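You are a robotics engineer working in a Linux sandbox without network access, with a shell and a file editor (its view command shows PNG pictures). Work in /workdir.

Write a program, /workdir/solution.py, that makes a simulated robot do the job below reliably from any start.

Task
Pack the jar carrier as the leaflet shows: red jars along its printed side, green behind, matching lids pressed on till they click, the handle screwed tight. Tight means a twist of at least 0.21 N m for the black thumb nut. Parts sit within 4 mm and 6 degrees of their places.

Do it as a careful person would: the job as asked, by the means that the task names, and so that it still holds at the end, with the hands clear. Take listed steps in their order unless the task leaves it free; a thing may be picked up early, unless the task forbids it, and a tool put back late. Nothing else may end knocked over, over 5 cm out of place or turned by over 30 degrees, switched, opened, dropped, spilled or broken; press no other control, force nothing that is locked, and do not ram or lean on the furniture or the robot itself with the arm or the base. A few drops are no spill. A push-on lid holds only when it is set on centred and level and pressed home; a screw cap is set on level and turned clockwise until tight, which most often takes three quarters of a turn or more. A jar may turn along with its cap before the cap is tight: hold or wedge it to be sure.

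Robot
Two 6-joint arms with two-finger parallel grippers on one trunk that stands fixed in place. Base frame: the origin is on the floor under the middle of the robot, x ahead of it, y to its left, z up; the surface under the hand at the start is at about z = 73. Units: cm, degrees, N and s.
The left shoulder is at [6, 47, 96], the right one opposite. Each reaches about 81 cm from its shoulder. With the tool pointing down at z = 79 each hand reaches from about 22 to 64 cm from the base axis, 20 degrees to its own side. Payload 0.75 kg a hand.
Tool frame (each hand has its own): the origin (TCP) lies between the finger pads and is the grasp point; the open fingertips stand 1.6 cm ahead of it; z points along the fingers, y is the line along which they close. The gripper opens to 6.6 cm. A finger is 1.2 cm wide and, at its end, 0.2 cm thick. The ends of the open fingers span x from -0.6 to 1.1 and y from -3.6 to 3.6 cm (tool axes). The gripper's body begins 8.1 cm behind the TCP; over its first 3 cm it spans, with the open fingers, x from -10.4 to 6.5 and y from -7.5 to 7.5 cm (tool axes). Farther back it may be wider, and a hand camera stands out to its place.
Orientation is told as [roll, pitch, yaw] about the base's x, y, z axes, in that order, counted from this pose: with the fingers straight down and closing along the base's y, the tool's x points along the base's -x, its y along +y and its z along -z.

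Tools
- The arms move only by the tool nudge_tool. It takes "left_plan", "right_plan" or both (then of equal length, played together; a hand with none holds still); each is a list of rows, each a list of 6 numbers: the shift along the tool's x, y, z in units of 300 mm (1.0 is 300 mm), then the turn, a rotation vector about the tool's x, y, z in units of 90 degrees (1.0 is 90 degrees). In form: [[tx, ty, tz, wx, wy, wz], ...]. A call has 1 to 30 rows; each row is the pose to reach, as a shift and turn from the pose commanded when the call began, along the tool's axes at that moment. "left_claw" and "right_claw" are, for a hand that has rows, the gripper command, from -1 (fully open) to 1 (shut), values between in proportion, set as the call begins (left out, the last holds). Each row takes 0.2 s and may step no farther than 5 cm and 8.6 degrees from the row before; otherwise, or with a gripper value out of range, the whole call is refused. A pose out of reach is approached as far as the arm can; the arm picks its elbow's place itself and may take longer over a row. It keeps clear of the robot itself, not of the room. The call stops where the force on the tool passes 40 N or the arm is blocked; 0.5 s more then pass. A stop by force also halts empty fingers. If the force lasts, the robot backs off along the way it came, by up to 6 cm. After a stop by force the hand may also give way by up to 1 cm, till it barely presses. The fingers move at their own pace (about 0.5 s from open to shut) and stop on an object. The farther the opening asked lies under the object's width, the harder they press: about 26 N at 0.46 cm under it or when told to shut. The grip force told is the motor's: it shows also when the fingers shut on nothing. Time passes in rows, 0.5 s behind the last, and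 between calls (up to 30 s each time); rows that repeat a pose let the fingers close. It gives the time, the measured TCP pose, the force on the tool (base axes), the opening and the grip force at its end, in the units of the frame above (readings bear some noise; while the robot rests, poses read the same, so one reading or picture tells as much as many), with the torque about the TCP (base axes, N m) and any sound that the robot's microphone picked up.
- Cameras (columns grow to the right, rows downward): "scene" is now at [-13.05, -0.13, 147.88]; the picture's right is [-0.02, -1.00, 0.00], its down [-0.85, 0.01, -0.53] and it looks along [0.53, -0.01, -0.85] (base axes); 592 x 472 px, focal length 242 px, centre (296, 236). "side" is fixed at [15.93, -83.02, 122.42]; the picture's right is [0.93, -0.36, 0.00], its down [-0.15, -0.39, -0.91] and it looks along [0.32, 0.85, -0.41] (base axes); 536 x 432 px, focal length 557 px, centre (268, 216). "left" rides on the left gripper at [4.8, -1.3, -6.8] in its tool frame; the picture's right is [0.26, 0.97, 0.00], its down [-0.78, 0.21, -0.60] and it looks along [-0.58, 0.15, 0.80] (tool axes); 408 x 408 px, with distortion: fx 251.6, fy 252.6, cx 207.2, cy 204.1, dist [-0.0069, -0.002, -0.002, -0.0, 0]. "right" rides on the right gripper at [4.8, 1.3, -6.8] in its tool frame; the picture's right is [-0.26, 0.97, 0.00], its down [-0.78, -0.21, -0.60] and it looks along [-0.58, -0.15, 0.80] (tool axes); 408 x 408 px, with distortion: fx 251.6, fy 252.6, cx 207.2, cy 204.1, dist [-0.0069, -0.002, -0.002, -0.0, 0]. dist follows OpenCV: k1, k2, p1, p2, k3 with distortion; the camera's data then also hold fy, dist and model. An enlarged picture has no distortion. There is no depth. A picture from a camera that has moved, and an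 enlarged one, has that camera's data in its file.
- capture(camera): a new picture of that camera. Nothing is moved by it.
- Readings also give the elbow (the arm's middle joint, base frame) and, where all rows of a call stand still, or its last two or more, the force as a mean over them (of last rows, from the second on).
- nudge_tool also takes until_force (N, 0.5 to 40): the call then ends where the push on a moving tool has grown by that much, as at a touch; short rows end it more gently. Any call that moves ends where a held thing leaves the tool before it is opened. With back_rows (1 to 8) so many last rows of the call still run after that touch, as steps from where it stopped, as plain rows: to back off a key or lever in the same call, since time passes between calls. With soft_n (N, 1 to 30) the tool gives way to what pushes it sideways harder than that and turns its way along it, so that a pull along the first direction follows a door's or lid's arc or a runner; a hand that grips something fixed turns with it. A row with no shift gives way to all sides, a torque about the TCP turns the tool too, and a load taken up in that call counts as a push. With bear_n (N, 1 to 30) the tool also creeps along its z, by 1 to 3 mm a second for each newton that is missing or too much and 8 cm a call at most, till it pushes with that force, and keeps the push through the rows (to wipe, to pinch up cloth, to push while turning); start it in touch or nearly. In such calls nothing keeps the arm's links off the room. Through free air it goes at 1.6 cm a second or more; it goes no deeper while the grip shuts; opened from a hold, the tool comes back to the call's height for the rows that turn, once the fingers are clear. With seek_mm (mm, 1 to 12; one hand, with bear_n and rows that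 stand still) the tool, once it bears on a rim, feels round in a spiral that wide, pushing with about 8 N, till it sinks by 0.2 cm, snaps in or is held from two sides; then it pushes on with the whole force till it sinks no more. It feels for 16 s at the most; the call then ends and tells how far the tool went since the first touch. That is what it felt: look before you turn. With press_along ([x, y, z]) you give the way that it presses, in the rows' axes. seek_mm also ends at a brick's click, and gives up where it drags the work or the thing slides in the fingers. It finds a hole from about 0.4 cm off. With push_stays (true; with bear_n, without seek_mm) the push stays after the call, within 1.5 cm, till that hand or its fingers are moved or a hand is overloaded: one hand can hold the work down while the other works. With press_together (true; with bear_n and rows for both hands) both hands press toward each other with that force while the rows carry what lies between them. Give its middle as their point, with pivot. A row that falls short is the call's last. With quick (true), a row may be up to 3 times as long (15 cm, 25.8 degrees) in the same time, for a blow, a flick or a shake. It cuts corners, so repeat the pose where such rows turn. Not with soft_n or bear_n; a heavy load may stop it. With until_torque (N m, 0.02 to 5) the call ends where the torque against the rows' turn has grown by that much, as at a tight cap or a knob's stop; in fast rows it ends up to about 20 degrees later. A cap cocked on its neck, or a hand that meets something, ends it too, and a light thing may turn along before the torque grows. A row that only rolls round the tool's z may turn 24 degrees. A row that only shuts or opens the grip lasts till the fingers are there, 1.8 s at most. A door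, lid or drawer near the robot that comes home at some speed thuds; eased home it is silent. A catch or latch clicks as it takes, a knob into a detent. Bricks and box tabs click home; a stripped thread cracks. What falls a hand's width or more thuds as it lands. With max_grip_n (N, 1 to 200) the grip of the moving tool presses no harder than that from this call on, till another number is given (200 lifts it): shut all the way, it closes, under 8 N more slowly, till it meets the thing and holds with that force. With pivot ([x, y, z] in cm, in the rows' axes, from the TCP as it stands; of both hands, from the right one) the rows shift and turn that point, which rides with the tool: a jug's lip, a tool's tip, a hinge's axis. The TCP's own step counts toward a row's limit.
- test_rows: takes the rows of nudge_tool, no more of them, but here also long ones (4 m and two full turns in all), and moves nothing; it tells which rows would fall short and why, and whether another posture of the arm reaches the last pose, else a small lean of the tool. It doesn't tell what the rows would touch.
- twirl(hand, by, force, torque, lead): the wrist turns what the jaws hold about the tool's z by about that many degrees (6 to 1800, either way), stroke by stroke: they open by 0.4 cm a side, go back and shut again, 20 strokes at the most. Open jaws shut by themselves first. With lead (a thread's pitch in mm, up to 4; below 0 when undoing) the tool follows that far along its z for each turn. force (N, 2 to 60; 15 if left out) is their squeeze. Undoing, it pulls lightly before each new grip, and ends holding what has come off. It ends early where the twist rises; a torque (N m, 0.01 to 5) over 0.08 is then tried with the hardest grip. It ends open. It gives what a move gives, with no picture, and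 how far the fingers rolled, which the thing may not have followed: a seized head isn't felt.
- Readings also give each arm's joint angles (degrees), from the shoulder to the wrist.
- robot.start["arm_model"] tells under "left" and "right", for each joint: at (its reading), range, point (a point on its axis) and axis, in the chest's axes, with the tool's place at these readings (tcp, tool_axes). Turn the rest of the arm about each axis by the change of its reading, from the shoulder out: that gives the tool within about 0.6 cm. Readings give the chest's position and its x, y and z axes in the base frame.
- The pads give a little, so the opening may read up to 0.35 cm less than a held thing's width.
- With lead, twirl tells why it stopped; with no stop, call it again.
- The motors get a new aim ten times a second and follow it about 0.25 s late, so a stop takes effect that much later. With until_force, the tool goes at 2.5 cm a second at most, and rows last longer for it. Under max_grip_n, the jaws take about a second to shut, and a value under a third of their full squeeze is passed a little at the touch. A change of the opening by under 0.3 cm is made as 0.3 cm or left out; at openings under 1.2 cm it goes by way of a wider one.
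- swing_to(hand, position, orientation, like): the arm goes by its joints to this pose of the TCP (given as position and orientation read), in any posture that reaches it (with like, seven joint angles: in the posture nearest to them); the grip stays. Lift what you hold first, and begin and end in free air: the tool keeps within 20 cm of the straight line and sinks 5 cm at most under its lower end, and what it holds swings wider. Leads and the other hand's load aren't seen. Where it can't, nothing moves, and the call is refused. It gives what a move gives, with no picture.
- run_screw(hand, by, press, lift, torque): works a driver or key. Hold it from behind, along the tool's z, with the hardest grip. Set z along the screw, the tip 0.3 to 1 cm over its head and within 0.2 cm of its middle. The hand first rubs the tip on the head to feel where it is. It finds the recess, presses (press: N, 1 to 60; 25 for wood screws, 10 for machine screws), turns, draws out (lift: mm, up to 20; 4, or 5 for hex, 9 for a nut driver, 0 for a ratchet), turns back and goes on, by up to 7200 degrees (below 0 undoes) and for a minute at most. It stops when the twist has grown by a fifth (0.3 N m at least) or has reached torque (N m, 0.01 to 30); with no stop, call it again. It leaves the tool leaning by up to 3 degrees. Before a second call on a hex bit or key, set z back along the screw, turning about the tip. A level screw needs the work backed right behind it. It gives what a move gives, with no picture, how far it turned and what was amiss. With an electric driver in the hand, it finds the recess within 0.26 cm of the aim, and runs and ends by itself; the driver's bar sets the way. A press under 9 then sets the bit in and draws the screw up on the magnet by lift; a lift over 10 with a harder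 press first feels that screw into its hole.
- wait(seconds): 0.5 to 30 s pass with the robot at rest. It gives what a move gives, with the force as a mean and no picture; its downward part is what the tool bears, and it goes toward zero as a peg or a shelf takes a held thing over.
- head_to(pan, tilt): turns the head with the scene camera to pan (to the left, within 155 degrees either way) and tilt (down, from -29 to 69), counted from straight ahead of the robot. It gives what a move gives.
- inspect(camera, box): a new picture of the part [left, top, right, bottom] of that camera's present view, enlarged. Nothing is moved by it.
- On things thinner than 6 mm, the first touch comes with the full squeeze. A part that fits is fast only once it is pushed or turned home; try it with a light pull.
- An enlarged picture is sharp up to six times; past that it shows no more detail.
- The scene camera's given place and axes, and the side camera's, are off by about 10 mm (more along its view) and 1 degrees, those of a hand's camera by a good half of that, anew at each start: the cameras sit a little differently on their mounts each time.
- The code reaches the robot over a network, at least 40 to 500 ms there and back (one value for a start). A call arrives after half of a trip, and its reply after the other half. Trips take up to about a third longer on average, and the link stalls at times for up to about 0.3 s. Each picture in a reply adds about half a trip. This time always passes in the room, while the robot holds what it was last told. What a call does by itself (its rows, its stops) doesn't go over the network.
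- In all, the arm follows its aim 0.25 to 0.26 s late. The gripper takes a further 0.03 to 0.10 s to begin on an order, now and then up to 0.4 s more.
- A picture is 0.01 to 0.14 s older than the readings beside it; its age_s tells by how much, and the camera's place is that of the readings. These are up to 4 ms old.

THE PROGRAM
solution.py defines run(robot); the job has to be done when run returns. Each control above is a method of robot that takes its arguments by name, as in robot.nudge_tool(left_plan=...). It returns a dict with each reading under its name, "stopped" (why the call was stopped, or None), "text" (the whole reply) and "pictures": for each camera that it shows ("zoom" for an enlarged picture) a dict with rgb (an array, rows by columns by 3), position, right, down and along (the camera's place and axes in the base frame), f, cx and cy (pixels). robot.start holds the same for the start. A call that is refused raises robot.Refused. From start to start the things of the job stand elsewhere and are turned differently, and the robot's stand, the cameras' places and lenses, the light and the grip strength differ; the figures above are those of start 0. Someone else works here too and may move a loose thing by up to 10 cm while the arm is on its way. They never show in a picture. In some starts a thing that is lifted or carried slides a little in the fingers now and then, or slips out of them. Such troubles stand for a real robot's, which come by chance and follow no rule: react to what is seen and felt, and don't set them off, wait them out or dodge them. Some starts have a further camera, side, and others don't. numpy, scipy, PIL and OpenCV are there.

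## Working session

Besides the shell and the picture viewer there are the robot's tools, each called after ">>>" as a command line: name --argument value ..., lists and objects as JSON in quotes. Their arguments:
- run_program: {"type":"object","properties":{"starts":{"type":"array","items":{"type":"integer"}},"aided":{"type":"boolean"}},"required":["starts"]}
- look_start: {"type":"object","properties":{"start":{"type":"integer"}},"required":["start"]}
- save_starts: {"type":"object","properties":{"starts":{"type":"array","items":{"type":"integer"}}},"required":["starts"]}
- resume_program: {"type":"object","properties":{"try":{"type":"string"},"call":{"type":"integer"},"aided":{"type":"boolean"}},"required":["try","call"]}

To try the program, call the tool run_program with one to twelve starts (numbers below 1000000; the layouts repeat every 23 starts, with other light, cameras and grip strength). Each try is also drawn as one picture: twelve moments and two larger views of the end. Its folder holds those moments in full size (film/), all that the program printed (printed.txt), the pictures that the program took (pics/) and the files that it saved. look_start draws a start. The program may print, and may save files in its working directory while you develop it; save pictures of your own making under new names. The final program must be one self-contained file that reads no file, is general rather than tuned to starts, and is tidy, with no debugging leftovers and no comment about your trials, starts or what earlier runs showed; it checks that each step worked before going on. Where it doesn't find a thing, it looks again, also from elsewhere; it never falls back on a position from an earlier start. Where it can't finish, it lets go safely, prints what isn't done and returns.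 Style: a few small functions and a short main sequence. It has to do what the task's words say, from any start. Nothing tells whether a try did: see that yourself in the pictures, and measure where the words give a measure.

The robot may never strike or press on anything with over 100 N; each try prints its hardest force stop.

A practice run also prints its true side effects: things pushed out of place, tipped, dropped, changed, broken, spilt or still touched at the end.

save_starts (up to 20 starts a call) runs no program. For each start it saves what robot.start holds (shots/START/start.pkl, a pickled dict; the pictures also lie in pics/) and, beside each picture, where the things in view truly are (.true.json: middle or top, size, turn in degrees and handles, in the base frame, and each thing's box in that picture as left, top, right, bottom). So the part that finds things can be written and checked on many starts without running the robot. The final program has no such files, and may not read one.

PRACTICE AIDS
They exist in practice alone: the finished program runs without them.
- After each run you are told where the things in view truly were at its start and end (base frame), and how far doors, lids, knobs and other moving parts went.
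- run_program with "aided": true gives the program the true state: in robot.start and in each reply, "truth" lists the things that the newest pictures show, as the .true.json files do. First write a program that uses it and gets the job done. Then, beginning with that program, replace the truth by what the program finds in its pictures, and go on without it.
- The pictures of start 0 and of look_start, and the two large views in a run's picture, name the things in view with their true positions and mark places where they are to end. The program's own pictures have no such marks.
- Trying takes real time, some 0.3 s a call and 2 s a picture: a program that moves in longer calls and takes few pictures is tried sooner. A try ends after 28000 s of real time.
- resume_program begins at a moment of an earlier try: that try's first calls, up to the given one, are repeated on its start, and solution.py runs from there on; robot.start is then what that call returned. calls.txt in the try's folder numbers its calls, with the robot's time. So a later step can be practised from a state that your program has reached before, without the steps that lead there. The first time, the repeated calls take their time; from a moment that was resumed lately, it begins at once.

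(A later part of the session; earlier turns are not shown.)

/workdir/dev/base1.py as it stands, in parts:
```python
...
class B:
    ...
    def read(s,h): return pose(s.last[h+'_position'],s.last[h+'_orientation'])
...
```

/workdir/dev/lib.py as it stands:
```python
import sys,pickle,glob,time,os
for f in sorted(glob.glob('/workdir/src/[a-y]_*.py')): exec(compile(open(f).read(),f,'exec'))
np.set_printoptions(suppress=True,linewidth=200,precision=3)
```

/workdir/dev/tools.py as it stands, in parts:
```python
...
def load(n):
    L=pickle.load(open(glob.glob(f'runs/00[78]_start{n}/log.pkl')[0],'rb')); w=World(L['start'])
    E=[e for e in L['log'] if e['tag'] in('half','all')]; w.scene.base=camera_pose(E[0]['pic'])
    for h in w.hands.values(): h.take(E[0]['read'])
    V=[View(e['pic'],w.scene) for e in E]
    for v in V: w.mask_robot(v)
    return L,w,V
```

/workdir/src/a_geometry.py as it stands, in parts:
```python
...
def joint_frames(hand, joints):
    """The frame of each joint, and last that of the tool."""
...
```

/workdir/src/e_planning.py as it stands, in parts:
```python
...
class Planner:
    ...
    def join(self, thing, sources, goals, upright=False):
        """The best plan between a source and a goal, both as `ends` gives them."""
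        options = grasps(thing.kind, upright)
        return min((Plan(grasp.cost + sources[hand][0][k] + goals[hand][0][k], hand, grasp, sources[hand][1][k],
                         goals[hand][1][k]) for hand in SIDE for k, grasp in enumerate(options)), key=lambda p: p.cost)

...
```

```bash
cd /workdir; cat > /tmp/a.py <<'E'
import pickle,numpy as np
np.set_printoptions(suppress=True,linewidth=220,precision=2)
for s in (10,3):
    L=pickle.load(open(f'runs/010_start{s}/sysid.pkl','rb'))
    for pi in (0,1):
        R=[e for e in L if e['tag'][0]==pi]
        print('start',s,'posture',pi,'q0',R[0]['qc'],'swing err',R[0]['q']-R[0]['qc'],R[1]['q']-R[1]['qc'], 'qr-q',R[1]['qr'],R[1]['q'])
        q0=R[0]['qc']; base=R[1]['q']
        for j in range(6):
            E=[e for e in R if e['tag'][1]==j]
            print(' j',j,'cmd ',' '.join(f"{e['qc'][j]-q0[j]:5.2f}" for e in E))
            print('     got ',' '.join(f"{e['q'][j]-q0[j]:5.2f}" for e in E))
            if s==10: print('     oth ',' '.join(f"{np.abs(np.delete(e['q']-E[0]['q'],j)).max():5.2f}" for e in E))
E
python3 /tmp/a.py
```

```text
start 10 posture 0 q0 [ 48.5  -32.37  32.48  10.07  78.71 -42.51] swing err [ 0.29  0.61  1.07 -0.28  0.06  0.55] [ 0.25  0.76  0.77 -0.2   0.16  0.42] qr-q [ 48.8  47.2  44.5   9.8  78.8 -42.1] [ 48.75 -31.61  33.25   9.88  78.87 -42.09]
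 j 0 cmd   1.00  1.25  1.50  1.50  1.50  1.25  1.00  0.75  0.75  0.75  0.50  0.25  0.00 -0.25 -0.50 -0.50 -0.50 -0.25  0.00  0.25  0.50  0.75  0.75  0.75  0.00
     got   0.67  0.94  1.29  1.30  1.35  1.35  1.32  0.95  0.97  0.92  0.73  0.61  0.31  0.09 -0.22 -0.31 -0.31 -0.31 -0.22  0.11  0.29  0.46  0.48  0.52  0.36
     oth   0.00  0.23  0.26  0.34  0.50  0.50  0.40  0.69  0.59  0.81  0.35  0.25  0.34  0.39  0.48  0.51  0.61  0.37  0.48  0.52  0.47  0.36  0.28  0.37  0.32
 j 1 cmd   1.60  2.00  2.40  2.40  2.40  2.00  1.60  1.20  1.20  1.20  0.80  0.40 -0.00 -0.40 -0.80 -0.80 -0.80 -0.40 -0.00  0.40  0.80  1.20  1.20  1.20 -0.00
     got   2.19  2.33  2.55  2.85  2.98  2.93  2.91  2.94  2.91  2.85  2.82  2.80  2.30  1.70  1.47  1.43  1.42  1.36  1.28  1.37  1.35  1.46  1.49  1.49  1.47
     oth   0.00  0.44  0.66  0.30  0.15  0.41  0.31  0.37  0.38  0.35  0.19  0.17  0.25  0.31  0.10  0.12  0.27  0.42  0.64  0.17  0.50  0.49  0.52  0.66  0.30
 j 2 cmd   1.60  2.00  2.40  2.40  2.40  2.00  1.60  1.20  1.20  1.20  0.80  0.40  0.00 -0.40 -0.80 -0.80 -0.80 -0.40  0.00  0.40  0.80  1.20  1.20  1.20  0.00
     got   1.56  1.99  2.80  2.68  2.75  2.62  2.82  2.17  2.03  1.88  1.48  0.94  0.89  0.43  0.36  0.22  0.15  0.43  0.45  1.33  1.28  2.09  2.18  2.09  0.60
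     oth   0.00  0.34  0.54  0.33  0.35  0.07  0.35  0.18  0.16  0.17  0.37  0.28  0.67  0.23  0.33  0.24  0.25  0.65  0.24  0.82  0.24  0.79  0.76  0.69  0.24
 j 3 cmd   1.00  1.25  1.50  1.50  1.50  1.25  1.00  0.75  0.75  0.75  0.50  0.25  0.00 -0.25 -0.50 -0.50 -0.50 -0.25  0.00  0.25  0.50  0.75  0.75  0.75  0.00
     got   0.47  1.08  1.15  1.15  1.15  1.15  1.15  0.81  0.74  0.73  0.73  0.32 -0.03 -0.03 -0.76 -0.81 -0.68 -0.52 -0.52 -0.04  0.04  0.52  0.52  0.59  0.12
     oth   0.00  0.26  0.17  0.15  0.16  0.23  0.14  0.13  0.07  0.21  0.23  0.27  0.42  0.53  0.36  0.55  0.53  0.46  0.46  0.46  0.27  0.50  0.54  0.46  0.15
 j 4 cmd   1.00  1.25  1.50  1.50  1.50  1.25  1.00  0.75  0.75  0.75  0.50  0.25 -0.00 -0.25 -0.50 -0.50 -0.50 -0.25 -0.00  0.25  0.50  0.75  0.75  0.75 -0.00
     got   0.75  0.74  1.31  1.38  1.57  1.64  0.87  0.85  0.82  0.78  0.52  0.29  0.45  0.33 -0.47 -0.53 -0.45 -0.37 -0.38  0.04  0.38  0.13  0.32  0.24 -0.07
     oth   0.00  0.26  0.43  0.31  0.11  0.12  0.14  0.14  0.14  0.16  0.11  0.17  0.30  0.29  0.41  0.30  0.35  0.14  0.15  0.11  0.17  0.39  0.23  0.37  0.22
 j 5 cmd   1.00  1.25  1.50  1.50  1.50  1.25  1.00  0.75  0.75  0.75  0.50  0.25 -0.00 -0.25 -0.50 -0.50 -0.50 -0.25 -0.00  0.25  0.50  0.75  0.75  0.75 -0.00
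     got   0.56  0.57  1.23  1.24  1.28  1.28  1.32  1.28  1.28  1.14  1.16  0.39  0.39  0.08  0.02  0.02 -0.09 -0.09 -0.10 -0.02 -0.06 -0.07 -0.08  0.06  0.00
     oth   0.00  0.02  0.13  0.14  0.17  0.18  0.32  0.32  0.32  0.23  0.23  0.26  0.26  0.18  0.16  0.20  0.11  0.11  0.26  0.43  0.30  0.33  0.38  0.32  0.20
start 10 posture 1 q0 [ 32.88 -59.27  84.11  -0.61  55.17   3.18] swing err [ 0.2   1.7   0.15 -0.08  0.06 -0.24] [ 0.19  1.61  0.28 -0.08  0.01 -0.24] qr-q [33.1 21.1 95.6 -0.8 55.2  3. ] [ 33.07 -57.66  84.4   -0.68  55.18   2.94]
 j 0 cmd   1.00  1.25  1.50  1.50  1.50  1.25  1.00  0.75  0.75  0.75  0.50  0.25  0.00 -0.25 -0.50 -0.50 -0.50 -0.25  0.00  0.25  0.50  0.75  0.75  0.75  0.00
     got   0.74  1.04  1.26  1.26  1.30  1.28  1.29  1.11  1.06  1.02  0.79  0.56  0.29 -0.02 -0.29 -0.29 -0.32 -0.32 -0.31 -0.08  0.26  0.59  0.60  0.63  0.26
     oth   0.00  0.33  0.34  0.34  0.39  0.25  0.34  0.37  0.24  0.20  0.27  0.24  0.28  0.26  0.28  0.29  0.31  0.31  0.32  0.33  0.36  0.46  0.48  0.51  0.42
 j 1 cmd   1.60  2.00  2.40  2.40  2.40  2.00  1.60  1.20  1.20  1.20  0.80  0.40  0.00 -0.40 -0.80 -0.80 -0.80 -0.40  0.00  0.40  0.80  1.20  1.20  1.20  0.00
     got   1.82  2.10  2.84  2.85  2.90  2.92  2.94  2.92  2.90  2.83  2.67  2.27  1.74  1.48  1.12  1.04  1.00  0.94  0.97  0.96  1.04  1.65  1.66  1.67  1.70
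     oth   0.00  0.17  0.18  0.19  0.20  0.07  0.30  0.17  0.20  0.24  0.33  0.26  0.25  0.36  0.37  0.29  0.35  0.15  0.11  0.15  0.24  0.33  0.21  0.22  0.16
 j 2 cmd   1.60  2.00  2.40  2.40  2.40  2.00  1.60  1.20  1.20  1.20  0.80  0.40  0.00 -0.40 -0.80 -0.80 -0.80 -0.40  0.00  0.40  0.80  1.20  1.20  1.20  0.00
     got   1.74  2.29  2.39  2.36  2.45  2.51  2.23  2.16  2.17  2.00  1.60  1.45  0.68  0.57 -0.08 -0.07 -0.23 -0.18  0.05  0.48  0.81  1.09  1.13  1.19  0.61
     oth   0.00  0.42  0.16  0.17  0.17  0.20  0.26  0.17  0.22  0.22  0.29  0.27  0.32  0.28  0.31  0.33  0.31  0.34  0.32  0.31  0.34  0.39  0.40  0.41  0.43
 j 3 cmd   1.00  1.25  1.50  1.50  1.50  1.25  1.00  0.75  0.75  0.75  0.50  0.25  0.00 -0.25 -0.50 -0.50 -0.50 -0.25  0.00  0.25  0.50  0.75  0.75  0.75  0.00
     got   0.99  0.98  0.97  0.97  1.34  1.34  1.34  0.75  0.76  0.75  0.40  0.42  0.07 -0.26 -0.48 -0.46 -0.47 -0.47 -0.12 -0.14  0.67  0.80  0.80  0.80  0.48
     oth   0.00  0.08  0.16  0.14  0.22  0.24  0.27  0.13  0.15  0.11  0.12  0.13  0.16  0.13  0.18  0.17  0.16  0.16  0.26  0.16  0.21  0.31  0.31  0.33  0.38
 j 4 cmd   1.00  1.25  1.50  1.50  1.50  1.25  1.00  0.75  0.75  0.75  0.50  0.25  0.00 -0.25 -0.50 -0.50 -0.50 -0.25  0.00  0.25  0.50  0.75  0.75  0.75  0.00
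     got   1.16  1.14  1.41  1.44  1.48  1.20  1.20  0.86  0.87  0.89  0.63  0.64  0.27 -0.01 -0.31 -0.28 -0.24 -0.21 -0.03  0.08  0.69  0.80  0.79  0.76  0.46
     oth   0.00  0.04  0.41  0.42  0.42  0.42  0.32  0.50  0.50  0.50  0.37  0.38  0.31  0.48  0.44  0.39  0.40  0.41  0.39  0.49  0.38  0.38  0.38  0.38  0.42
 j 5 cmd   1.00  1.25  1.50  1.50  1.50  1.25  1.00  0.75  0.75  0.75  0.50  0.25 -0.00 -0.25 -0.50 -0.50 -0.50 -0.25 -0.00  0.25  0.50  0.75  0.75  0.75 -0.00
     got   0.64  0.75  1.15  1.27  1.27  1.15  1.27  0.49  0.52  0.66  0.64  0.59  0.21  0.11 -0.00 -0.01 -0.02 -0.01 -0.02 -0.03  0.15  0.32  0.24  0.35  0.31
     oth   0.00  0.02  0.14  0.11  0.12  0.09  0.22  0.24  0.31  0.36  0.24  0.12  0.40  0.17  0.17  0.14  0.11  0.09  0.06  0.41  0.21  0.13  0.17  0.15  0.17
start 3 posture 0 q0 [ 48.5  -32.37  32.48  10.07  78.71 -42.51] swing err [-0.09  0.56  1.07 -0.41  0.13  0.51] [-0.1   0.79  0.54 -0.4   0.32  0.35] qr-q [ 48.4  47.2  44.3   9.7  79.  -42.2] [ 48.4  -31.58  33.02   9.67  79.03 -42.16]
 j 0 cmd   1.00  1.25  1.50  1.50  1.50  1.25  1.00  0.75  0.75  0.75  0.50  0.25  0.00 -0.25 -0.50 -0.50 -0.50 -0.25  0.00  0.25  0.50  0.75  0.75  0.75  0.00
     got   1.04  1.09  1.30  1.29  1.31  1.31  1.33  0.99  0.98  0.95  0.79  0.56  0.22  0.04 -0.19 -0.18 -0.23 -0.23 -0.20  0.04  0.40  0.48  0.46  0.50  0.32
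 j 1 cmd   1.60  2.00  2.40  2.40  2.40  2.00  1.60  1.20  1.20  1.20  0.80  0.40 -0.00 -0.40 -0.80 -0.80 -0.80 -0.40 -0.00  0.40  0.80  1.20  1.20  1.20 -0.00
     got   2.20  2.86  2.96  3.27  3.27  3.31  3.22  3.21  3.20  3.14  2.92  2.83  2.46  1.73  1.35  1.20  1.06  0.97  1.09  1.14  1.66  1.90  2.08  2.06  2.10
 j 2 cmd   1.60  2.00  2.40  2.40  2.40  2.00  1.60  1.20  1.20  1.20  0.80  0.40  0.00 -0.40 -0.80 -0.80 -0.80 -0.40  0.00  0.40  0.80  1.20  1.20  1.20  0.00
     got   2.07  2.89  3.06  3.09  3.17  3.05  2.64  2.20  1.97  1.76  1.13  0.04  0.21  0.08  0.05  0.23  0.07  0.14  0.21  1.10  1.65  1.49  1.56  1.57  0.71
 j 3 cmd   1.00  1.25  1.50  1.50  1.50  1.25  1.00  0.75  0.75  0.75  0.50  0.25  0.00 -0.25 -0.50 -0.50 -0.50 -0.25  0.00  0.25  0.50  0.75  0.75  0.75  0.00
     got   0.51  0.86  0.99  1.21  1.20  1.13  1.06  1.00  1.00  0.99  0.71  0.44  0.16 -0.20 -0.47 -0.46 -0.54 -0.54 -0.40  0.16  0.17  0.24  0.24  0.38  0.15
 j 4 cmd   1.00  1.25  1.50  1.50  1.50  1.25  1.00  0.75  0.75  0.75  0.50  0.25 -0.00 -0.25 -0.50 -0.50 -0.50 -0.25 -0.00  0.25  0.50  0.75  0.75  0.75 -0.00
     got   1.16  1.15  1.54  1.51  1.61  1.61  1.33  1.25  0.96  1.06  0.81  0.46  0.49  0.22 -0.06 -0.06 -0.08 -0.13 -0.15 -0.19  0.72  0.79  0.80  0.86  0.06
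 j 5 cmd   1.00  1.25  1.50  1.50  1.50  1.25  1.00  0.75  0.75  0.75  0.50  0.25 -0.00 -0.25 -0.50 -0.50 -0.50 -0.25 -0.00  0.25  0.50  0.75  0.75  0.75 -0.00
     got   0.92  1.10  1.20  1.21  1.23  1.23  1.25  0.94  0.96  0.95  0.95  0.43 -0.00 -0.02 -0.03 -0.04 -0.09 -0.01 -0.02 -0.04 -0.06  0.29  0.24  0.29  0.22
start 3 posture 1 q0 [ 32.88 -59.27  84.11  -0.61  55.17   3.18] swing err [ 0.11  1.86 -0.25  0.2   0.58 -0.49] [ 0.1   1.63  0.15  0.13  0.12 -0.16] qr-q [33.  21.2 95.5 -0.4 55.3  2.9] [ 32.98 -57.64  84.26  -0.48  55.29   3.02]
 j 0 cmd   1.00  1.25  1.50  1.50  1.50  1.25  1.00  0.75  0.75  0.75  0.50  0.25  0.00 -0.25 -0.50 -0.50 -0.50 -0.25  0.00  0.25  0.50  0.75  0.75  0.75  0.00
     got   0.86  0.91  1.13  1.14  1.17  1.20  1.17  1.13  1.09  1.06  0.90  0.58  0.18  0.06 -0.32 -0.32 -0.35 -0.39 -0.17 -0.04  0.24  0.56  0.57  0.60  0.49
 j 1 cmd   1.60  2.00  2.40  2.40  2.40  2.00  1.60  1.20  1.20  1.20  0.80  0.40  0.00 -0.40 -0.80 -0.80 -0.80 -0.40  0.00  0.40  0.80  1.20  1.20  1.20  0.00
     got   1.88  2.46  2.76  2.76  2.78  2.81  2.80  2.81  2.81  2.72  2.65  2.31  1.90  1.48  1.32  1.26  1.19  1.12  1.10  1.11  1.24  1.81  1.81  1.85  1.80
 j 2 cmd   1.60  2.00  2.40  2.40  2.40  2.00  1.60  1.20  1.20  1.20  0.80  0.40  0.00 -0.40 -0.80 -0.80 -0.80 -0.40  0.00  0.40  0.80  1.20  1.20  1.20  0.00
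     got   1.49  1.74  2.10  2.07  2.16  2.19  2.18  1.88  1.79  1.69  1.56  1.20  1.03  0.73  0.20  0.06 -0.00  0.07 -0.00  0.48  0.64  1.33  1.36  1.41  0.94
 j 3 cmd   1.00  1.25  1.50  1.50  1.50  1.25  1.00  0.75  0.75  0.75  0.50  0.25  0.00 -0.25 -0.50 -0.50 -0.50 -0.25  0.00  0.25  0.50  0.75  0.75  0.75  0.00
     got   0.79  1.02  1.50  1.50  1.49  1.38  1.38  0.81  0.67  0.66  0.66  0.19  0.19 -0.25 -0.25 -0.24 -0.25 -0.25 -0.13  0.33  0.43  0.43  0.56  0.56 -0.03
 j 4 cmd   1.00  1.25  1.50  1.50  1.50  1.25  1.00  0.75  0.75  0.75  0.50  0.25  0.00 -0.25 -0.50 -0.50 -0.50 -0.25  0.00  0.25  0.50  0.75  0.75  0.75  0.00
     got   0.62  1.38  1.41  1.41  1.46  1.46  1.35  0.86  0.86  0.87  0.88  0.51  0.37  0.00 -0.31 -0.30 -0.25 -0.25 -0.42  0.40  0.51  0.55  0.57  0.61  0.69
 j 5 cmd   1.00  1.25  1.50  1.50  1.50  1.25  1.00  0.75  0.75  0.75  0.50  0.25 -0.00 -0.25 -0.50 -0.50 -0.50 -0.25 -0.00  0.25  0.50  0.75  0.75  0.75 -0.00
     got   0.90  0.91  0.93  1.01  1.14  1.13  0.99  0.94  0.95  0.95  0.85  0.61  0.38  0.26  0.26  0.03  0.04  0.04  0.15  0.02  0.63  0.63  0.65  0.74  0.52
```

```bash
cd /workdir; cat > /tmp/a.py <<'E'
exec(open('dev/lib.py').read())
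np.set_printoptions(suppress=True,linewidth=220,precision=2,formatter={'float':lambda x:f"{x:6.2f}"})
L=pickle.load(open(f'runs/010_start10/sysid.pkl','rb'))
R=[e for e in L if e['tag'][0]==1]
q0=R[0]['qc']; p0=joint_frames('right',q0)[-1][:3,3]
for e in R[:2]+R[77:152]:
    pc=joint_frames('right',e['qc'])[-1][:3,3]
    qr=e['qr'].copy(); qr[1]=-(qr[1]+78.69-2*qr[1]) ; qr[2]=180-qr[2]
    print(e['tag'][1:],f"{e['t']:6.1f}",'cmd',e['qc']-q0,'q-qc',e['q']-e['qc'],'qr',e['qr'],'p-pc',e['p']-pc)
E
python3 /tmp/a.py | cut -c1-230
```

```text
('swing', 0)  218.3 cmd [  0.00   0.00   0.00   0.00   0.00   0.00] q-qc [  0.20   1.70   0.15  -0.08   0.06  -0.24] qr [ 33.10  21.20  95.50  -0.70  55.20   3.00] p-pc [ -0.33  -0.05  -1.45]
('swing', 2)  221.0 cmd [  0.00   0.00   0.00   0.00   0.00   0.00] q-qc [  0.19   1.61   0.28  -0.08   0.01  -0.24] qr [ 33.10  21.10  95.60  -0.80  55.20   3.00] p-pc [ -0.37  -0.08  -1.45]
(3, 0)  326.2 cmd [  0.00   0.00   0.00   1.00  -0.00  -0.00] q-qc [  0.07   1.19   0.61  -0.01   0.06   0.01] qr [ 32.90  20.70  95.90   0.40  55.30   3.00] p-pc [ -0.45  -0.23  -1.28]
(3, 0)  327.1 cmd [  0.00   0.00   0.00   1.25   0.00  -0.00] q-qc [  0.07   1.20   0.58  -0.27  -0.03   0.01] qr [ 32.90  20.70  95.90   0.40  55.20   3.00] p-pc [ -0.38  -0.27  -1.27]
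(3, 0)  327.9 cmd [  0.00   0.00   0.00   1.50  -0.00  -0.00] q-qc [  0.00   1.14   0.62  -0.53  -0.11   0.05] qr [ 32.90  20.70  95.90   0.40  55.10   3.20] p-pc [ -0.30  -0.37  -1.24]
(3, 1)  329.1 cmd [  0.00   0.00   0.00   1.50  -0.00  -0.00] q-qc [  0.01   1.14   0.60  -0.53  -0.09   0.07] qr [ 32.90  20.70  95.90   0.40  55.10   3.20] p-pc [ -0.30  -0.36  -1.23]
(3, 2)  332.8 cmd [  0.00   0.00   0.00   1.50  -0.00  -0.00] q-qc [  0.01   1.12   0.54  -0.16   0.27  -0.04] qr [ 32.90  20.70  95.80   0.70  55.50   3.20] p-pc [ -0.43  -0.32  -1.20]
(3, 0)  333.7 cmd [  0.00   0.00   0.00   1.25   0.00  -0.00] q-qc [  0.00   1.13   0.51   0.09   0.30  -0.05] qr [ 32.90  20.70  95.80   0.70  55.50   3.20] p-pc [ -0.46  -0.26  -1.19]
(3, 0)  334.6 cmd [  0.00   0.00   0.00   1.00  -0.00  -0.00] q-qc [ -0.00   1.13   0.48   0.34   0.32  -0.06] qr [ 32.90  20.70  95.80   0.70  55.50   3.20] p-pc [ -0.48  -0.20  -1.18]
(3, 0)  335.5 cmd [ -0.00  -0.00   0.00   0.75   0.00  -0.00] q-qc [  0.04   1.13   0.48   0.00   0.05   0.02] qr [ 32.90  20.70  95.80   0.10  55.20   3.20] p-pc [ -0.37  -0.20  -1.17]
(3, 1)  336.7 cmd [ -0.00  -0.00   0.00   0.75   0.00  -0.00] q-qc [  0.03   1.15   0.46   0.01   0.06   0.01] qr [ 32.90  20.70  95.80   0.10  55.20   3.20] p-pc [ -0.36  -0.20  -1.17]
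(3, 2)  340.4 cmd [ -0.00  -0.00   0.00   0.75   0.00  -0.00] q-qc [  0.04   1.08   0.54  -0.00  -0.05   0.02] qr [ 32.90  20.60  95.80   0.10  55.20   3.20] p-pc [ -0.36  -0.20  -1.15]
(3, 0)  341.3 cmd [  0.00   0.00   0.00   0.50  -0.00  -0.00] q-qc [  0.05   1.09   0.50  -0.10  -0.01   0.14] qr [ 32.90  20.60  95.80  -0.20  55.20   3.20] p-pc [ -0.35  -0.21  -1.14]
(3, 0)  342.1 cmd [  0.00  -0.00   0.00   0.25   0.00  -0.00] q-qc [  0.04   1.10   0.48   0.17   0.00   0.01] qr [ 32.90  20.60  95.80  -0.20  55.20   3.20] p-pc [ -0.38  -0.15  -1.14]
(3, 0)  343.1 cmd [  0.00   0.00   0.00   0.00   0.00  -0.00] q-qc [  0.03   1.10   0.45   0.07   0.04   0.10] qr [ 32.90  20.60  95.80  -0.50  55.20   3.20] p-pc [ -0.36  -0.18  -1.13]
(3, 0)  343.9 cmd [  0.00   0.00   0.00  -0.25  -0.00  -0.00] q-qc [  0.07   1.08   0.48  -0.01   0.05   0.14] qr [ 32.90  20.60  95.80  -0.80  55.20   3.20] p-pc [ -0.38  -0.18  -1.13]
(3, 0)  344.8 cmd [  0.00   0.00   0.00  -0.50  -0.00   0.00] q-qc [  0.04   1.10   0.44   0.02   0.09   0.13] qr [ 32.90  20.60  95.80  -1.10  55.20   3.20] p-pc [ -0.36  -0.19  -1.12]
(3, 1)  346.0 cmd [  0.00   0.00   0.00  -0.50  -0.00   0.00] q-qc [  0.03   1.10   0.44   0.04   0.08   0.01] qr [ 32.90  20.60  95.80  -1.10  55.20   3.20] p-pc [ -0.36  -0.19  -1.12]
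(3, 2)  349.7 cmd [  0.00   0.00   0.00  -0.50  -0.00   0.00] q-qc [  0.03   1.03   0.52   0.03  -0.03   0.02] qr [ 32.90  20.60  95.80  -1.10  55.20   3.20] p-pc [ -0.36  -0.19  -1.10]
(3, 0)  350.6 cmd [  0.00   0.00   0.00  -0.25  -0.00  -0.00] q-qc [  0.03   1.03   0.52  -0.22  -0.03   0.02] qr [ 32.90  20.60  95.80  -1.10  55.20   3.20] p-pc [ -0.32  -0.25  -1.10]
(3, 0)  351.5 cmd [  0.00   0.00   0.00   0.00   0.00  -0.00] q-qc [  0.05   1.07   0.42  -0.12   0.32   0.04] qr [ 32.90  20.60  95.80  -0.80  55.50   3.20] p-pc [ -0.40  -0.25  -1.10]
(3, 0)  352.4 cmd [  0.00  -0.00   0.00   0.25   0.00  -0.00] q-qc [  0.07   1.04   0.45  -0.39   0.12   0.07] qr [ 32.90  20.60  95.80  -0.70  55.30   3.20] p-pc [ -0.32  -0.27  -1.08]
(3, 0)  353.3 cmd [  0.00   0.00   0.00   0.50  -0.00  -0.00] q-qc [  0.08   1.03   0.49   0.17   0.05  -0.19] qr [ 32.90  20.60  95.80   0.10  55.30   2.80] p-pc [ -0.41  -0.13  -1.09]
(3, 0)  354.2 cmd [ -0.00  -0.00   0.00   0.75   0.00  -0.00] q-qc [  0.05   1.02   0.47   0.05   0.07  -0.30] qr [ 32.90  20.60  95.80   0.20  55.30   2.80] p-pc [ -0.37  -0.18  -1.08]
(3, 1)  355.4 cmd [ -0.00  -0.00   0.00   0.75   0.00  -0.00] q-qc [  0.05   1.02   0.47   0.05   0.07  -0.30] qr [ 32.90  20.60  95.80   0.20  55.30   2.80] p-pc [ -0.37  -0.18  -1.08]
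(3, 2)  359.0 cmd [ -0.00  -0.00   0.00   0.75   0.00  -0.00] q-qc [  0.03   1.02   0.46   0.05   0.09  -0.32] qr [ 32.90  20.60  95.80   0.20  55.30   2.80] p-pc [ -0.36  -0.19  -1.07]
(3, 0)  359.9 cmd [  0.00   0.00   0.00   0.00   0.00  -0.00] q-qc [ -0.00   1.02   0.45   0.48   0.10  -0.36] qr [ 32.90  20.60  95.80  -0.20  55.30   2.80] p-pc [ -0.42  -0.11  -1.07]
(4, 0)  360.8 cmd [  0.00   0.00   0.00   0.00   1.00  -0.00] q-qc [  0.02   1.05   0.40  -0.02   0.16  -0.36] qr [ 32.90  20.60  95.80  -0.60  56.30   2.80] p-pc [ -0.34  -0.21  -1.05]
(4, 0)  361.7 cmd [  0.00  -0.00   0.00   0.00   1.25  -0.00] q-qc [  0.01   1.02   0.43  -0.02  -0.11  -0.36] qr [ 32.90  20.60  95.80  -0.60  56.30   2.80] p-pc [ -0.28  -0.17  -1.04]
(4, 0)  362.6 cmd [  0.00   0.00   0.00   0.00   1.50  -0.00] q-qc [  0.04   0.99   0.51  -0.17  -0.09   0.04] qr [ 32.90  20.60  95.80  -0.70  56.70   3.20] p-pc [ -0.31  -0.22  -1.05]
(4, 1)  363.8 cmd [  0.00   0.00   0.00   0.00   1.50  -0.00] q-qc [  0.05   0.99   0.49  -0.17  -0.06   0.06] qr [ 32.90  20.60  95.70  -0.80  56.70   3.20] p-pc [ -0.31  -0.21  -1.04]
(4, 2)  367.5 cmd [  0.00   0.00   0.00   0.00   1.50  -0.00] q-qc [  0.06   0.99   0.44  -0.17  -0.02   0.06] qr [ 32.90  20.60  95.70  -0.80  56.70   3.20] p-pc [ -0.30  -0.20  -1.02]
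(4, 0)  368.4 cmd [  0.00  -0.00   0.00   0.00   1.25  -0.00] q-qc [  0.05   1.00   0.41  -0.19  -0.05   0.06] qr [ 32.90  20.50  95.70  -0.70  56.50   3.20] p-pc [ -0.27  -0.19  -1.01]
(4, 0)  369.3 cmd [  0.00   0.00   0.00   0.00   1.00  -0.00] q-qc [  0.01   1.01   0.40  -0.06   0.20  -0.04] qr [ 32.90  20.50  95.70  -0.70  56.40   3.20] p-pc [ -0.34  -0.23  -1.02]
(4, 0)  370.2 cmd [  0.00   0.00   0.00   0.00   0.75  -0.00] q-qc [  0.07   0.98   0.47  -0.11   0.11   0.14] qr [ 32.90  20.50  95.70  -0.70  56.20   3.20] p-pc [ -0.36  -0.21  -1.04]
(4, 1)  371.4 cmd [  0.00   0.00   0.00   0.00   0.75  -0.00] q-qc [  0.07   0.97   0.47  -0.11   0.12   0.14] qr [ 32.90  20.50  95.70  -0.70  56.10   3.20] p-pc [ -0.36  -0.21  -1.03]
(4, 2)  375.0 cmd [  0.00   0.00   0.00   0.00   0.75  -0.00] q-qc [  0.07   0.99   0.43  -0.11   0.14   0.14] qr [ 32.90  20.50  95.70  -0.70  56.10   3.20] p-pc [ -0.35  -0.20  -1.03]
(4, 0)  375.9 cmd [  0.00   0.00   0.00   0.00   0.50  -0.00] q-qc [ -0.00   0.99   0.38   0.00   0.13   0.01] qr [ 32.90  20.50  95.70  -0.60  55.90   3.20] p-pc [ -0.32  -0.21  -1.00]
(4, 0)  376.8 cmd [  0.00   0.00   0.00   0.00   0.25  -0.00] q-qc [  0.01   1.00   0.37   0.00   0.39   0.02] qr [ 32.90  20.50  95.70  -0.60  55.80   3.20] p-pc [ -0.39  -0.24  -1.02]
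(4, 0)  377.7 cmd [  0.00   0.00   0.00   0.00   0.00  -0.00] q-qc [ -0.00   1.01   0.42   0.10   0.27  -0.05] qr [ 32.90  20.50  95.70  -0.50  55.60   3.20] p-pc [ -0.39  -0.22  -1.05]
(4, 0)  378.6 cmd [  0.00   0.00   0.00   0.00  -0.25  -0.00] q-qc [  0.05   0.97   0.44   0.06   0.24   0.12] qr [ 32.90  20.50  95.70  -0.50  55.30   3.20] p-pc [ -0.40  -0.20  -1.03]
(4, 0)  379.7 cmd [  0.00   0.00   0.00   0.00  -0.50  -0.00] q-qc [  0.03   0.97   0.44  -0.06   0.19   0.08] qr [ 32.90  20.50  95.70  -0.60  55.00   3.20] p-pc [ -0.36  -0.22  -1.03]
(4, 1)  380.9 cmd [  0.00   0.00   0.00   0.00  -0.50  -0.00] q-qc [  0.02   0.98   0.41  -0.16   0.22   0.03] qr [ 32.90  20.50  95.70  -0.80  55.00   3.20] p-pc [ -0.33  -0.25  -1.02]
(4, 2)  384.6 cmd [  0.00   0.00   0.00   0.00  -0.50  -0.00] q-qc [  0.03   1.01   0.35  -0.17   0.26   0.04] qr [ 32.90  20.50  95.60  -0.80  55.00   3.20] p-pc [ -0.32  -0.23  -1.01]
(4, 0)  385.4 cmd [  0.00   0.00   0.00   0.00  -0.25  -0.00] q-qc [  0.04   1.02   0.30  -0.17   0.04   0.05] qr [ 32.90  20.50  95.60  -0.80  54.90   3.20] p-pc [ -0.24  -0.18  -0.99]
(4, 0)  386.3 cmd [  0.00   0.00   0.00   0.00   0.00  -0.00] q-qc [  0.03   0.99   0.35  -0.15  -0.03   0.03] qr [ 32.90  20.50  95.60  -0.80  55.20   3.20] p-pc [ -0.24  -0.18  -0.98]
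(4, 0)  387.2 cmd [  0.00   0.00   0.00   0.00   0.25  -0.00] q-qc [  0.06   1.01   0.33  -0.27  -0.17   0.13] qr [ 32.90  20.50  95.60  -0.80  55.20   3.20] p-pc [ -0.19  -0.15  -0.98]
(4, 0)  388.1 cmd [  0.00   0.00   0.00   0.00   0.50  -0.00] q-qc [  0.05   1.01   0.31  -0.11   0.19   0.02] qr [ 32.90  20.50  95.70  -0.70  55.90   3.20] p-pc [ -0.31  -0.19  -0.98]
(4, 0)  389.0 cmd [  0.00   0.00   0.00   0.00   0.75  -0.00] q-qc [  0.05   1.00   0.31  -0.10   0.05   0.02] qr [ 32.90  20.50  95.70  -0.70  56.00   3.20] p-pc [ -0.26  -0.16  -0.97]
(4, 1)  390.2 cmd [  0.00   0.00   0.00   0.00   0.75  -0.00] q-qc [  0.06   0.98   0.34  -0.10   0.04   0.02] qr [ 32.90  20.50  95.70  -0.70  56.00   3.20] p-pc [ -0.27  -0.16  -0.97]
(4, 2)  393.9 cmd [  0.00   0.00   0.00   0.00   0.75  -0.00] q-qc [  0.05   0.97   0.38  -0.10   0.01   0.02] qr [ 32.90  20.50  95.70  -0.70  56.00   3.20] p-pc [ -0.28  -0.17  -0.98]
(4, 0)  394.8 cmd [  0.00   0.00   0.00   0.00   0.00  -0.00] q-qc [  0.04   0.97   0.38  -0.02   0.46   0.06] qr [ 32.90  20.50  95.70  -0.60  55.70   3.20] p-pc [ -0.42  -0.24  -1.00]
(5, 0)  395.7 cmd [  0.00   0.00   0.00   0.00  -0.00   1.00] q-qc [  0.02   1.03   0.31  -0.02   0.17  -0.36] qr [ 32.90  20.50  95.70  -0.60  55.30   3.80] p-pc [ -0.30  -0.18  -1.00]
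(5, 0)  396.6 cmd [  0.00   0.00   0.00   0.00   0.00   1.25] q-qc [  0.03   1.03   0.31  -0.04   0.17  -0.50] qr [ 32.90  20.50  95.70  -0.60  55.30   3.90] p-pc [ -0.30  -0.18  -1.00]
(5, 0)  397.5 cmd [  0.00   0.00   0.00   0.00   0.00   1.50] q-qc [  0.01   1.00   0.35   0.12   0.14  -0.35] qr [ 32.90  20.50  95.70  -0.50  55.40   4.30] p-pc [ -0.33  -0.16  -1.00]
(5, 1)  398.6 cmd [  0.00   0.00   0.00   0.00   0.00   1.50] q-qc [  0.03   1.01   0.34   0.09   0.15  -0.23] qr [ 32.90  20.50  95.70  -0.50  55.40   4.30] p-pc [ -0.33  -0.15  -1.00]
(5, 2)  402.3 cmd [  0.00   0.00   0.00   0.00   0.00   1.50] q-qc [  0.03   1.01   0.30   0.10   0.19  -0.23] qr [ 32.90  20.50  95.70  -0.50  55.40   4.40] p-pc [ -0.32  -0.15  -0.98]
(5, 0)  403.2 cmd [  0.00   0.00   0.00   0.00   0.00   1.25] q-qc [ -0.01   0.98   0.35  -0.11   0.08  -0.10] qr [ 32.90  20.50  95.60  -0.80  55.30   4.40] p-pc [ -0.26  -0.22  -0.98]
(5, 0)  404.1 cmd [  0.00   0.00   0.00   0.00  -0.00   1.00] q-qc [  0.03   0.98   0.35  -0.24   0.09   0.27] qr [ 32.90  20.50  95.70  -0.80  55.30   4.40] p-pc [ -0.26  -0.22  -0.98]
(5, 0)  405.2 cmd [  0.00   0.00   0.00   0.00  -0.00   0.75] q-qc [  0.01   1.01   0.29   0.22   0.09  -0.26] qr [ 32.90  20.50  95.70  -0.40  55.30   3.70] p-pc [ -0.30  -0.11  -0.97]
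(5, 1)  406.4 cmd [  0.00   0.00   0.00   0.00  -0.00   0.75] q-qc [  0.01   0.97   0.37  -0.02  -0.14  -0.23] qr [ 32.90  20.50  95.70  -0.70  55.10   3.70] p-pc [ -0.23  -0.15  -0.97]
(5, 2)  410.1 cmd [  0.00   0.00   0.00   0.00  -0.00   0.75] q-qc [  0.06   0.94   0.47  -0.16  -0.19  -0.09] qr [ 32.90  20.50  95.70  -0.70  55.10   3.70] p-pc [ -0.26  -0.16  -0.99]
(5, 0)  411.0 cmd [  0.00   0.00   0.00   0.00  -0.00   0.50] q-qc [  0.05   0.99   0.39  -0.14  -0.07   0.14] qr [ 32.90  20.50  95.80  -0.70  55.10   3.70] p-pc [ -0.26  -0.17  -1.00]
(5, 0)  411.9 cmd [  0.00   0.00   0.00   0.00  -0.00   0.25] q-qc [  0.02   0.96   0.43  -0.11   0.22   0.34] qr [ 32.90  20.50  95.80  -0.70  55.40   3.70] p-pc [ -0.35  -0.25  -1.01]
(5, 0)  412.8 cmd [  0.00   0.00   0.00   0.00   0.00  -0.00] q-qc [  0.02   0.92   0.51   0.03  -0.23   0.21] qr [ 32.90  20.50  95.80  -0.60  55.10   3.40] p-pc [ -0.28  -0.15  -1.00]
(5, 0)  413.6 cmd [  0.00   0.00   0.00   0.00  -0.00  -0.25] q-qc [  0.08   0.94   0.47  -0.04   0.09   0.36] qr [ 32.90  20.50  95.80  -0.60  55.30   3.10] p-pc [ -0.37  -0.18  -1.01]
(5, 0)  414.5 cmd [  0.00   0.00   0.00   0.00  -0.00  -0.50] q-qc [  0.07   0.94   0.47  -0.03   0.09   0.50] qr [ 32.90  20.50  95.80  -0.60  55.30   3.10] p-pc [ -0.37  -0.18  -1.01]
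(5, 1)  415.7 cmd [  0.00   0.00   0.00   0.00  -0.00  -0.50] q-qc [  0.06   0.94   0.44  -0.02   0.12   0.49] qr [ 32.90  20.50  95.70  -0.60  55.30   3.10] p-pc [ -0.36  -0.18  -1.00]
(5, 2)  419.4 cmd [  0.00   0.00   0.00   0.00  -0.00  -0.50] q-qc [  0.06   0.95   0.41  -0.02   0.14   0.48] qr [ 32.90  20.50  95.70  -0.60  55.40   3.00] p-pc [ -0.35  -0.18  -0.99]
(5, 0)  420.3 cmd [  0.00   0.00   0.00   0.00  -0.00  -0.25] q-qc [  0.07   0.96   0.40  -0.02   0.15   0.24] qr [ 32.90  20.50  95.70  -0.60  55.40   3.00] p-pc [ -0.35  -0.17  -0.99]
(5, 0)  421.2 cmd [  0.00   0.00   0.00   0.00   0.00  -0.00] q-qc [  0.06   0.96   0.37  -0.02   0.17  -0.02] qr [ 32.90  20.50  95.70  -0.60  55.40   3.00] p-pc [ -0.34  -0.17  -0.98]
(5, 0)  422.2 cmd [  0.00   0.00   0.00   0.00  -0.00   0.25] q-qc [ -0.00   0.91   0.43   0.07  -0.24  -0.28] qr [ 32.90  20.50  95.70  -0.60  55.00   3.20] p-pc [ -0.23  -0.13  -0.95]
(5, 0)  423.1 cmd [  0.00   0.00   0.00   0.00  -0.00   0.50] q-qc [  0.00   0.98   0.37  -0.06  -0.04  -0.35] qr [ 32.90  20.50  95.70  -0.70  55.20   3.30] p-pc [ -0.25  -0.18  -0.98]
(5, 0)  424.0 cmd [  0.00   0.00   0.00   0.00  -0.00   0.75] q-qc [  0.03   0.94   0.42   0.02   0.04  -0.43] qr [ 32.90  20.50  95.70  -0.60  55.30   3.40] p-pc [ -0.32  -0.17  -0.98]
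(5, 1)  425.2 cmd [  0.00   0.00   0.00   0.00  -0.00   0.75] q-qc [  0.01   0.94   0.42   0.15   0.04  -0.51] qr [ 32.90  20.50  95.70  -0.50  55.30   3.40] p-pc [ -0.33  -0.15  -0.98]
(5, 2)  428.9 cmd [  0.00   0.00   0.00   0.00  -0.00   0.75] q-qc [  0.02   0.93   0.41   0.13   0.05  -0.40] qr [ 32.90  20.50  95.70  -0.50  55.30   3.40] p-pc [ -0.33  -0.15  -0.97]
(5, 0)  429.7 cmd [  0.00   0.00   0.00   0.00   0.00  -0.00] q-qc [ -0.01   0.94   0.42  -0.19   0.05   0.31] qr [ 32.90  20.50  95.70  -0.80  55.30   3.40] p-pc [ -0.27  -0.25  -0.98]
```

```bash
cd /workdir; grep -n "STEP\|INSERT\|SEAT\|RELEASE\|PICK\|TRUE\|PULL" runs/009_start10/log.txt | cut -c1-200; ls runs/009_start10 | tr '\n' ' '
```

```text
5:   9    6.5 PICK red jar left at [39.77  3.68] cost 0.0 lean 0 tcp [0.15 0.   4.6 ]
33:  35   56.5 RELEASE
38:  39   60.3 PULL [43. -1. 73.]
57:  57   91.0 STEP 0  long divider
58:  57   91.0 PICK long divider right at [ 44.65 -28.33] cost 4.3 lean 15 tcp [-0.    0.89  3.51]
72:  70  109.2 INSERT carrier [ 0.   -0.01  0.6 ]
117: 114  162.6 SEAT carrier [ 0.   -0.01  0.6 ]
119: 115  166.1 RELEASE carrier
124: 119  169.7    TRUE carrier [43.5, -0.9, 80.5] -2.0 believed [43.32 -1.23] -2.6
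125: 119  169.7    TRUE long divider [-0.   0.1  4.5] yaw 0.0 tilt 12 [73.8, 81.2]
126: 119  169.7 STEP 1  short divider
127: 119  169.7 PICK short divider right at [ 41.15 -28.18] cost 5.1 lean 15 tcp [-0.   -3.11  3.51]
139: 130  190.3 INSERT carrier [0.01 3.29 0.59]
173: 164  240.0 SEAT carrier [0.01 3.29 0.59]
175: 165  243.3 RELEASE carrier
180: 169  247.1    TRUE carrier [44.2, -0.2, 80.5] -1.0 believed [43.43 -0.74] -2.6
181: 169  247.1    TRUE long divider [ 0.3  -0.09  5.8 ] yaw -2.0 tilt 21 [73.9, 83.7]
182: 169  247.1    TRUE short divider [0.55 2.71 7.6 ] yaw -82.0 tilt 16 [78.0, 83.2]
183: 169  247.1 STEP 2  short divider
184: 169  247.1 PICK short divider right at [ 37.69 -28.08] cost 5.1 lean 8 tcp [ 0.   -3.69  3.47]
195: 180  270.5 INSERT carrier [ 0.13 -3.45  0.55]
222: 207  311.2 SEAT carrier [ 0.13 -3.45  0.55]
224: 208  314.6 RELEASE carrier
229: 212  318.4    TRUE carrier [44.3, -0.2, 80.5] -1.0 believed [44.18 -0.15] -1.1
230: 212  318.4    TRUE long divider [-0.   0.1  4.5] yaw 0.0 tilt 12 [73.8, 81.2]
231: 212  318.4    TRUE short divider [ 0.05 -3.1   3.7 ] yaw -89.0 tilt 12 [74.9, 78.6]
232: 212  318.4    TRUE short divider [0.04 3.3  5.  ] yaw 270.0 tilt 12 [76.2, 79.9]
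233: 212  318.4 STEP 3 green jar
calls.txt film film.png log.txt o001_scene.jpg o001_scene.pkl o002_left.jpg o002_left.pkl o003_right.jpg o003_right.pkl o004_scene.jpg o004_scene.pkl o005_left.jpg o005_left.pkl o006_left.jpg o006_left.pkl o007_left.jpg o007_left.pkl o008_left.jpg o008_left.pkl o009_scene.jpg o009_scene.pkl o010_left.jpg o010_left.pkl o011_scene.jpg o011_scene.pkl o012_right.jpg o012_right.pkl o013_right.jpg o013_right.pkl o014_scene.jpg o014_scene.pkl o015_right.jpg o015_right.pkl o016_scene.jpg o016_scene.pkl o017_right.jpg o017_right.pkl o018_right.jpg o018_right.pkl o019_scene.jpg o019_scene.pkl o020_right.jpg o020_right.pkl o021_right.jpg o021_right.pkl o022_right.jpg o022_right.pkl o023_right.jpg o023_right.pkl o024_right.jpg o024_right.pkl o025_scene.jpg o025_scene.pkl o026_right.jpg o026_right.pkl o027_right.jpg o027_right.pkl o028_scene.jpg o028_scene.pkl o029_right.jpg o029_right.pkl o030_scene.jpg o030_scene.pkl o031_right.jpg o031_right.pkl o032_right.jpg o032_right.pkl o033_scene.jpg o033_scene.pkl o034_right.jpg o034_right.pkl o035_right.jpg o035_right.pkl o036_right.jpg o036_right.pkl o037_right.jpg o037_right.pkl o038_right.jpg o038_right.pkl o039_scene.jpg o039_scene.pkl o040_right.jpg o040_right.pkl o041_scene.jpg o041_scene.pkl o042_right.jpg o042_right.pkl o043_right.jpg o043_right.pkl o044_scene.jpg o044_scene.pkl o045_right.jpg o045_right.pkl o046_right.jpg o046_right.pkl o047_right.jpg o047_right.pkl o048_right.jpg o048_right.pkl o049_scene.jpg o049_scene.pkl o050_right.jpg o050_right.pkl pics printed.txt solution.py state0.pkl state1.pkl state2.pkl state3.pkl 
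```

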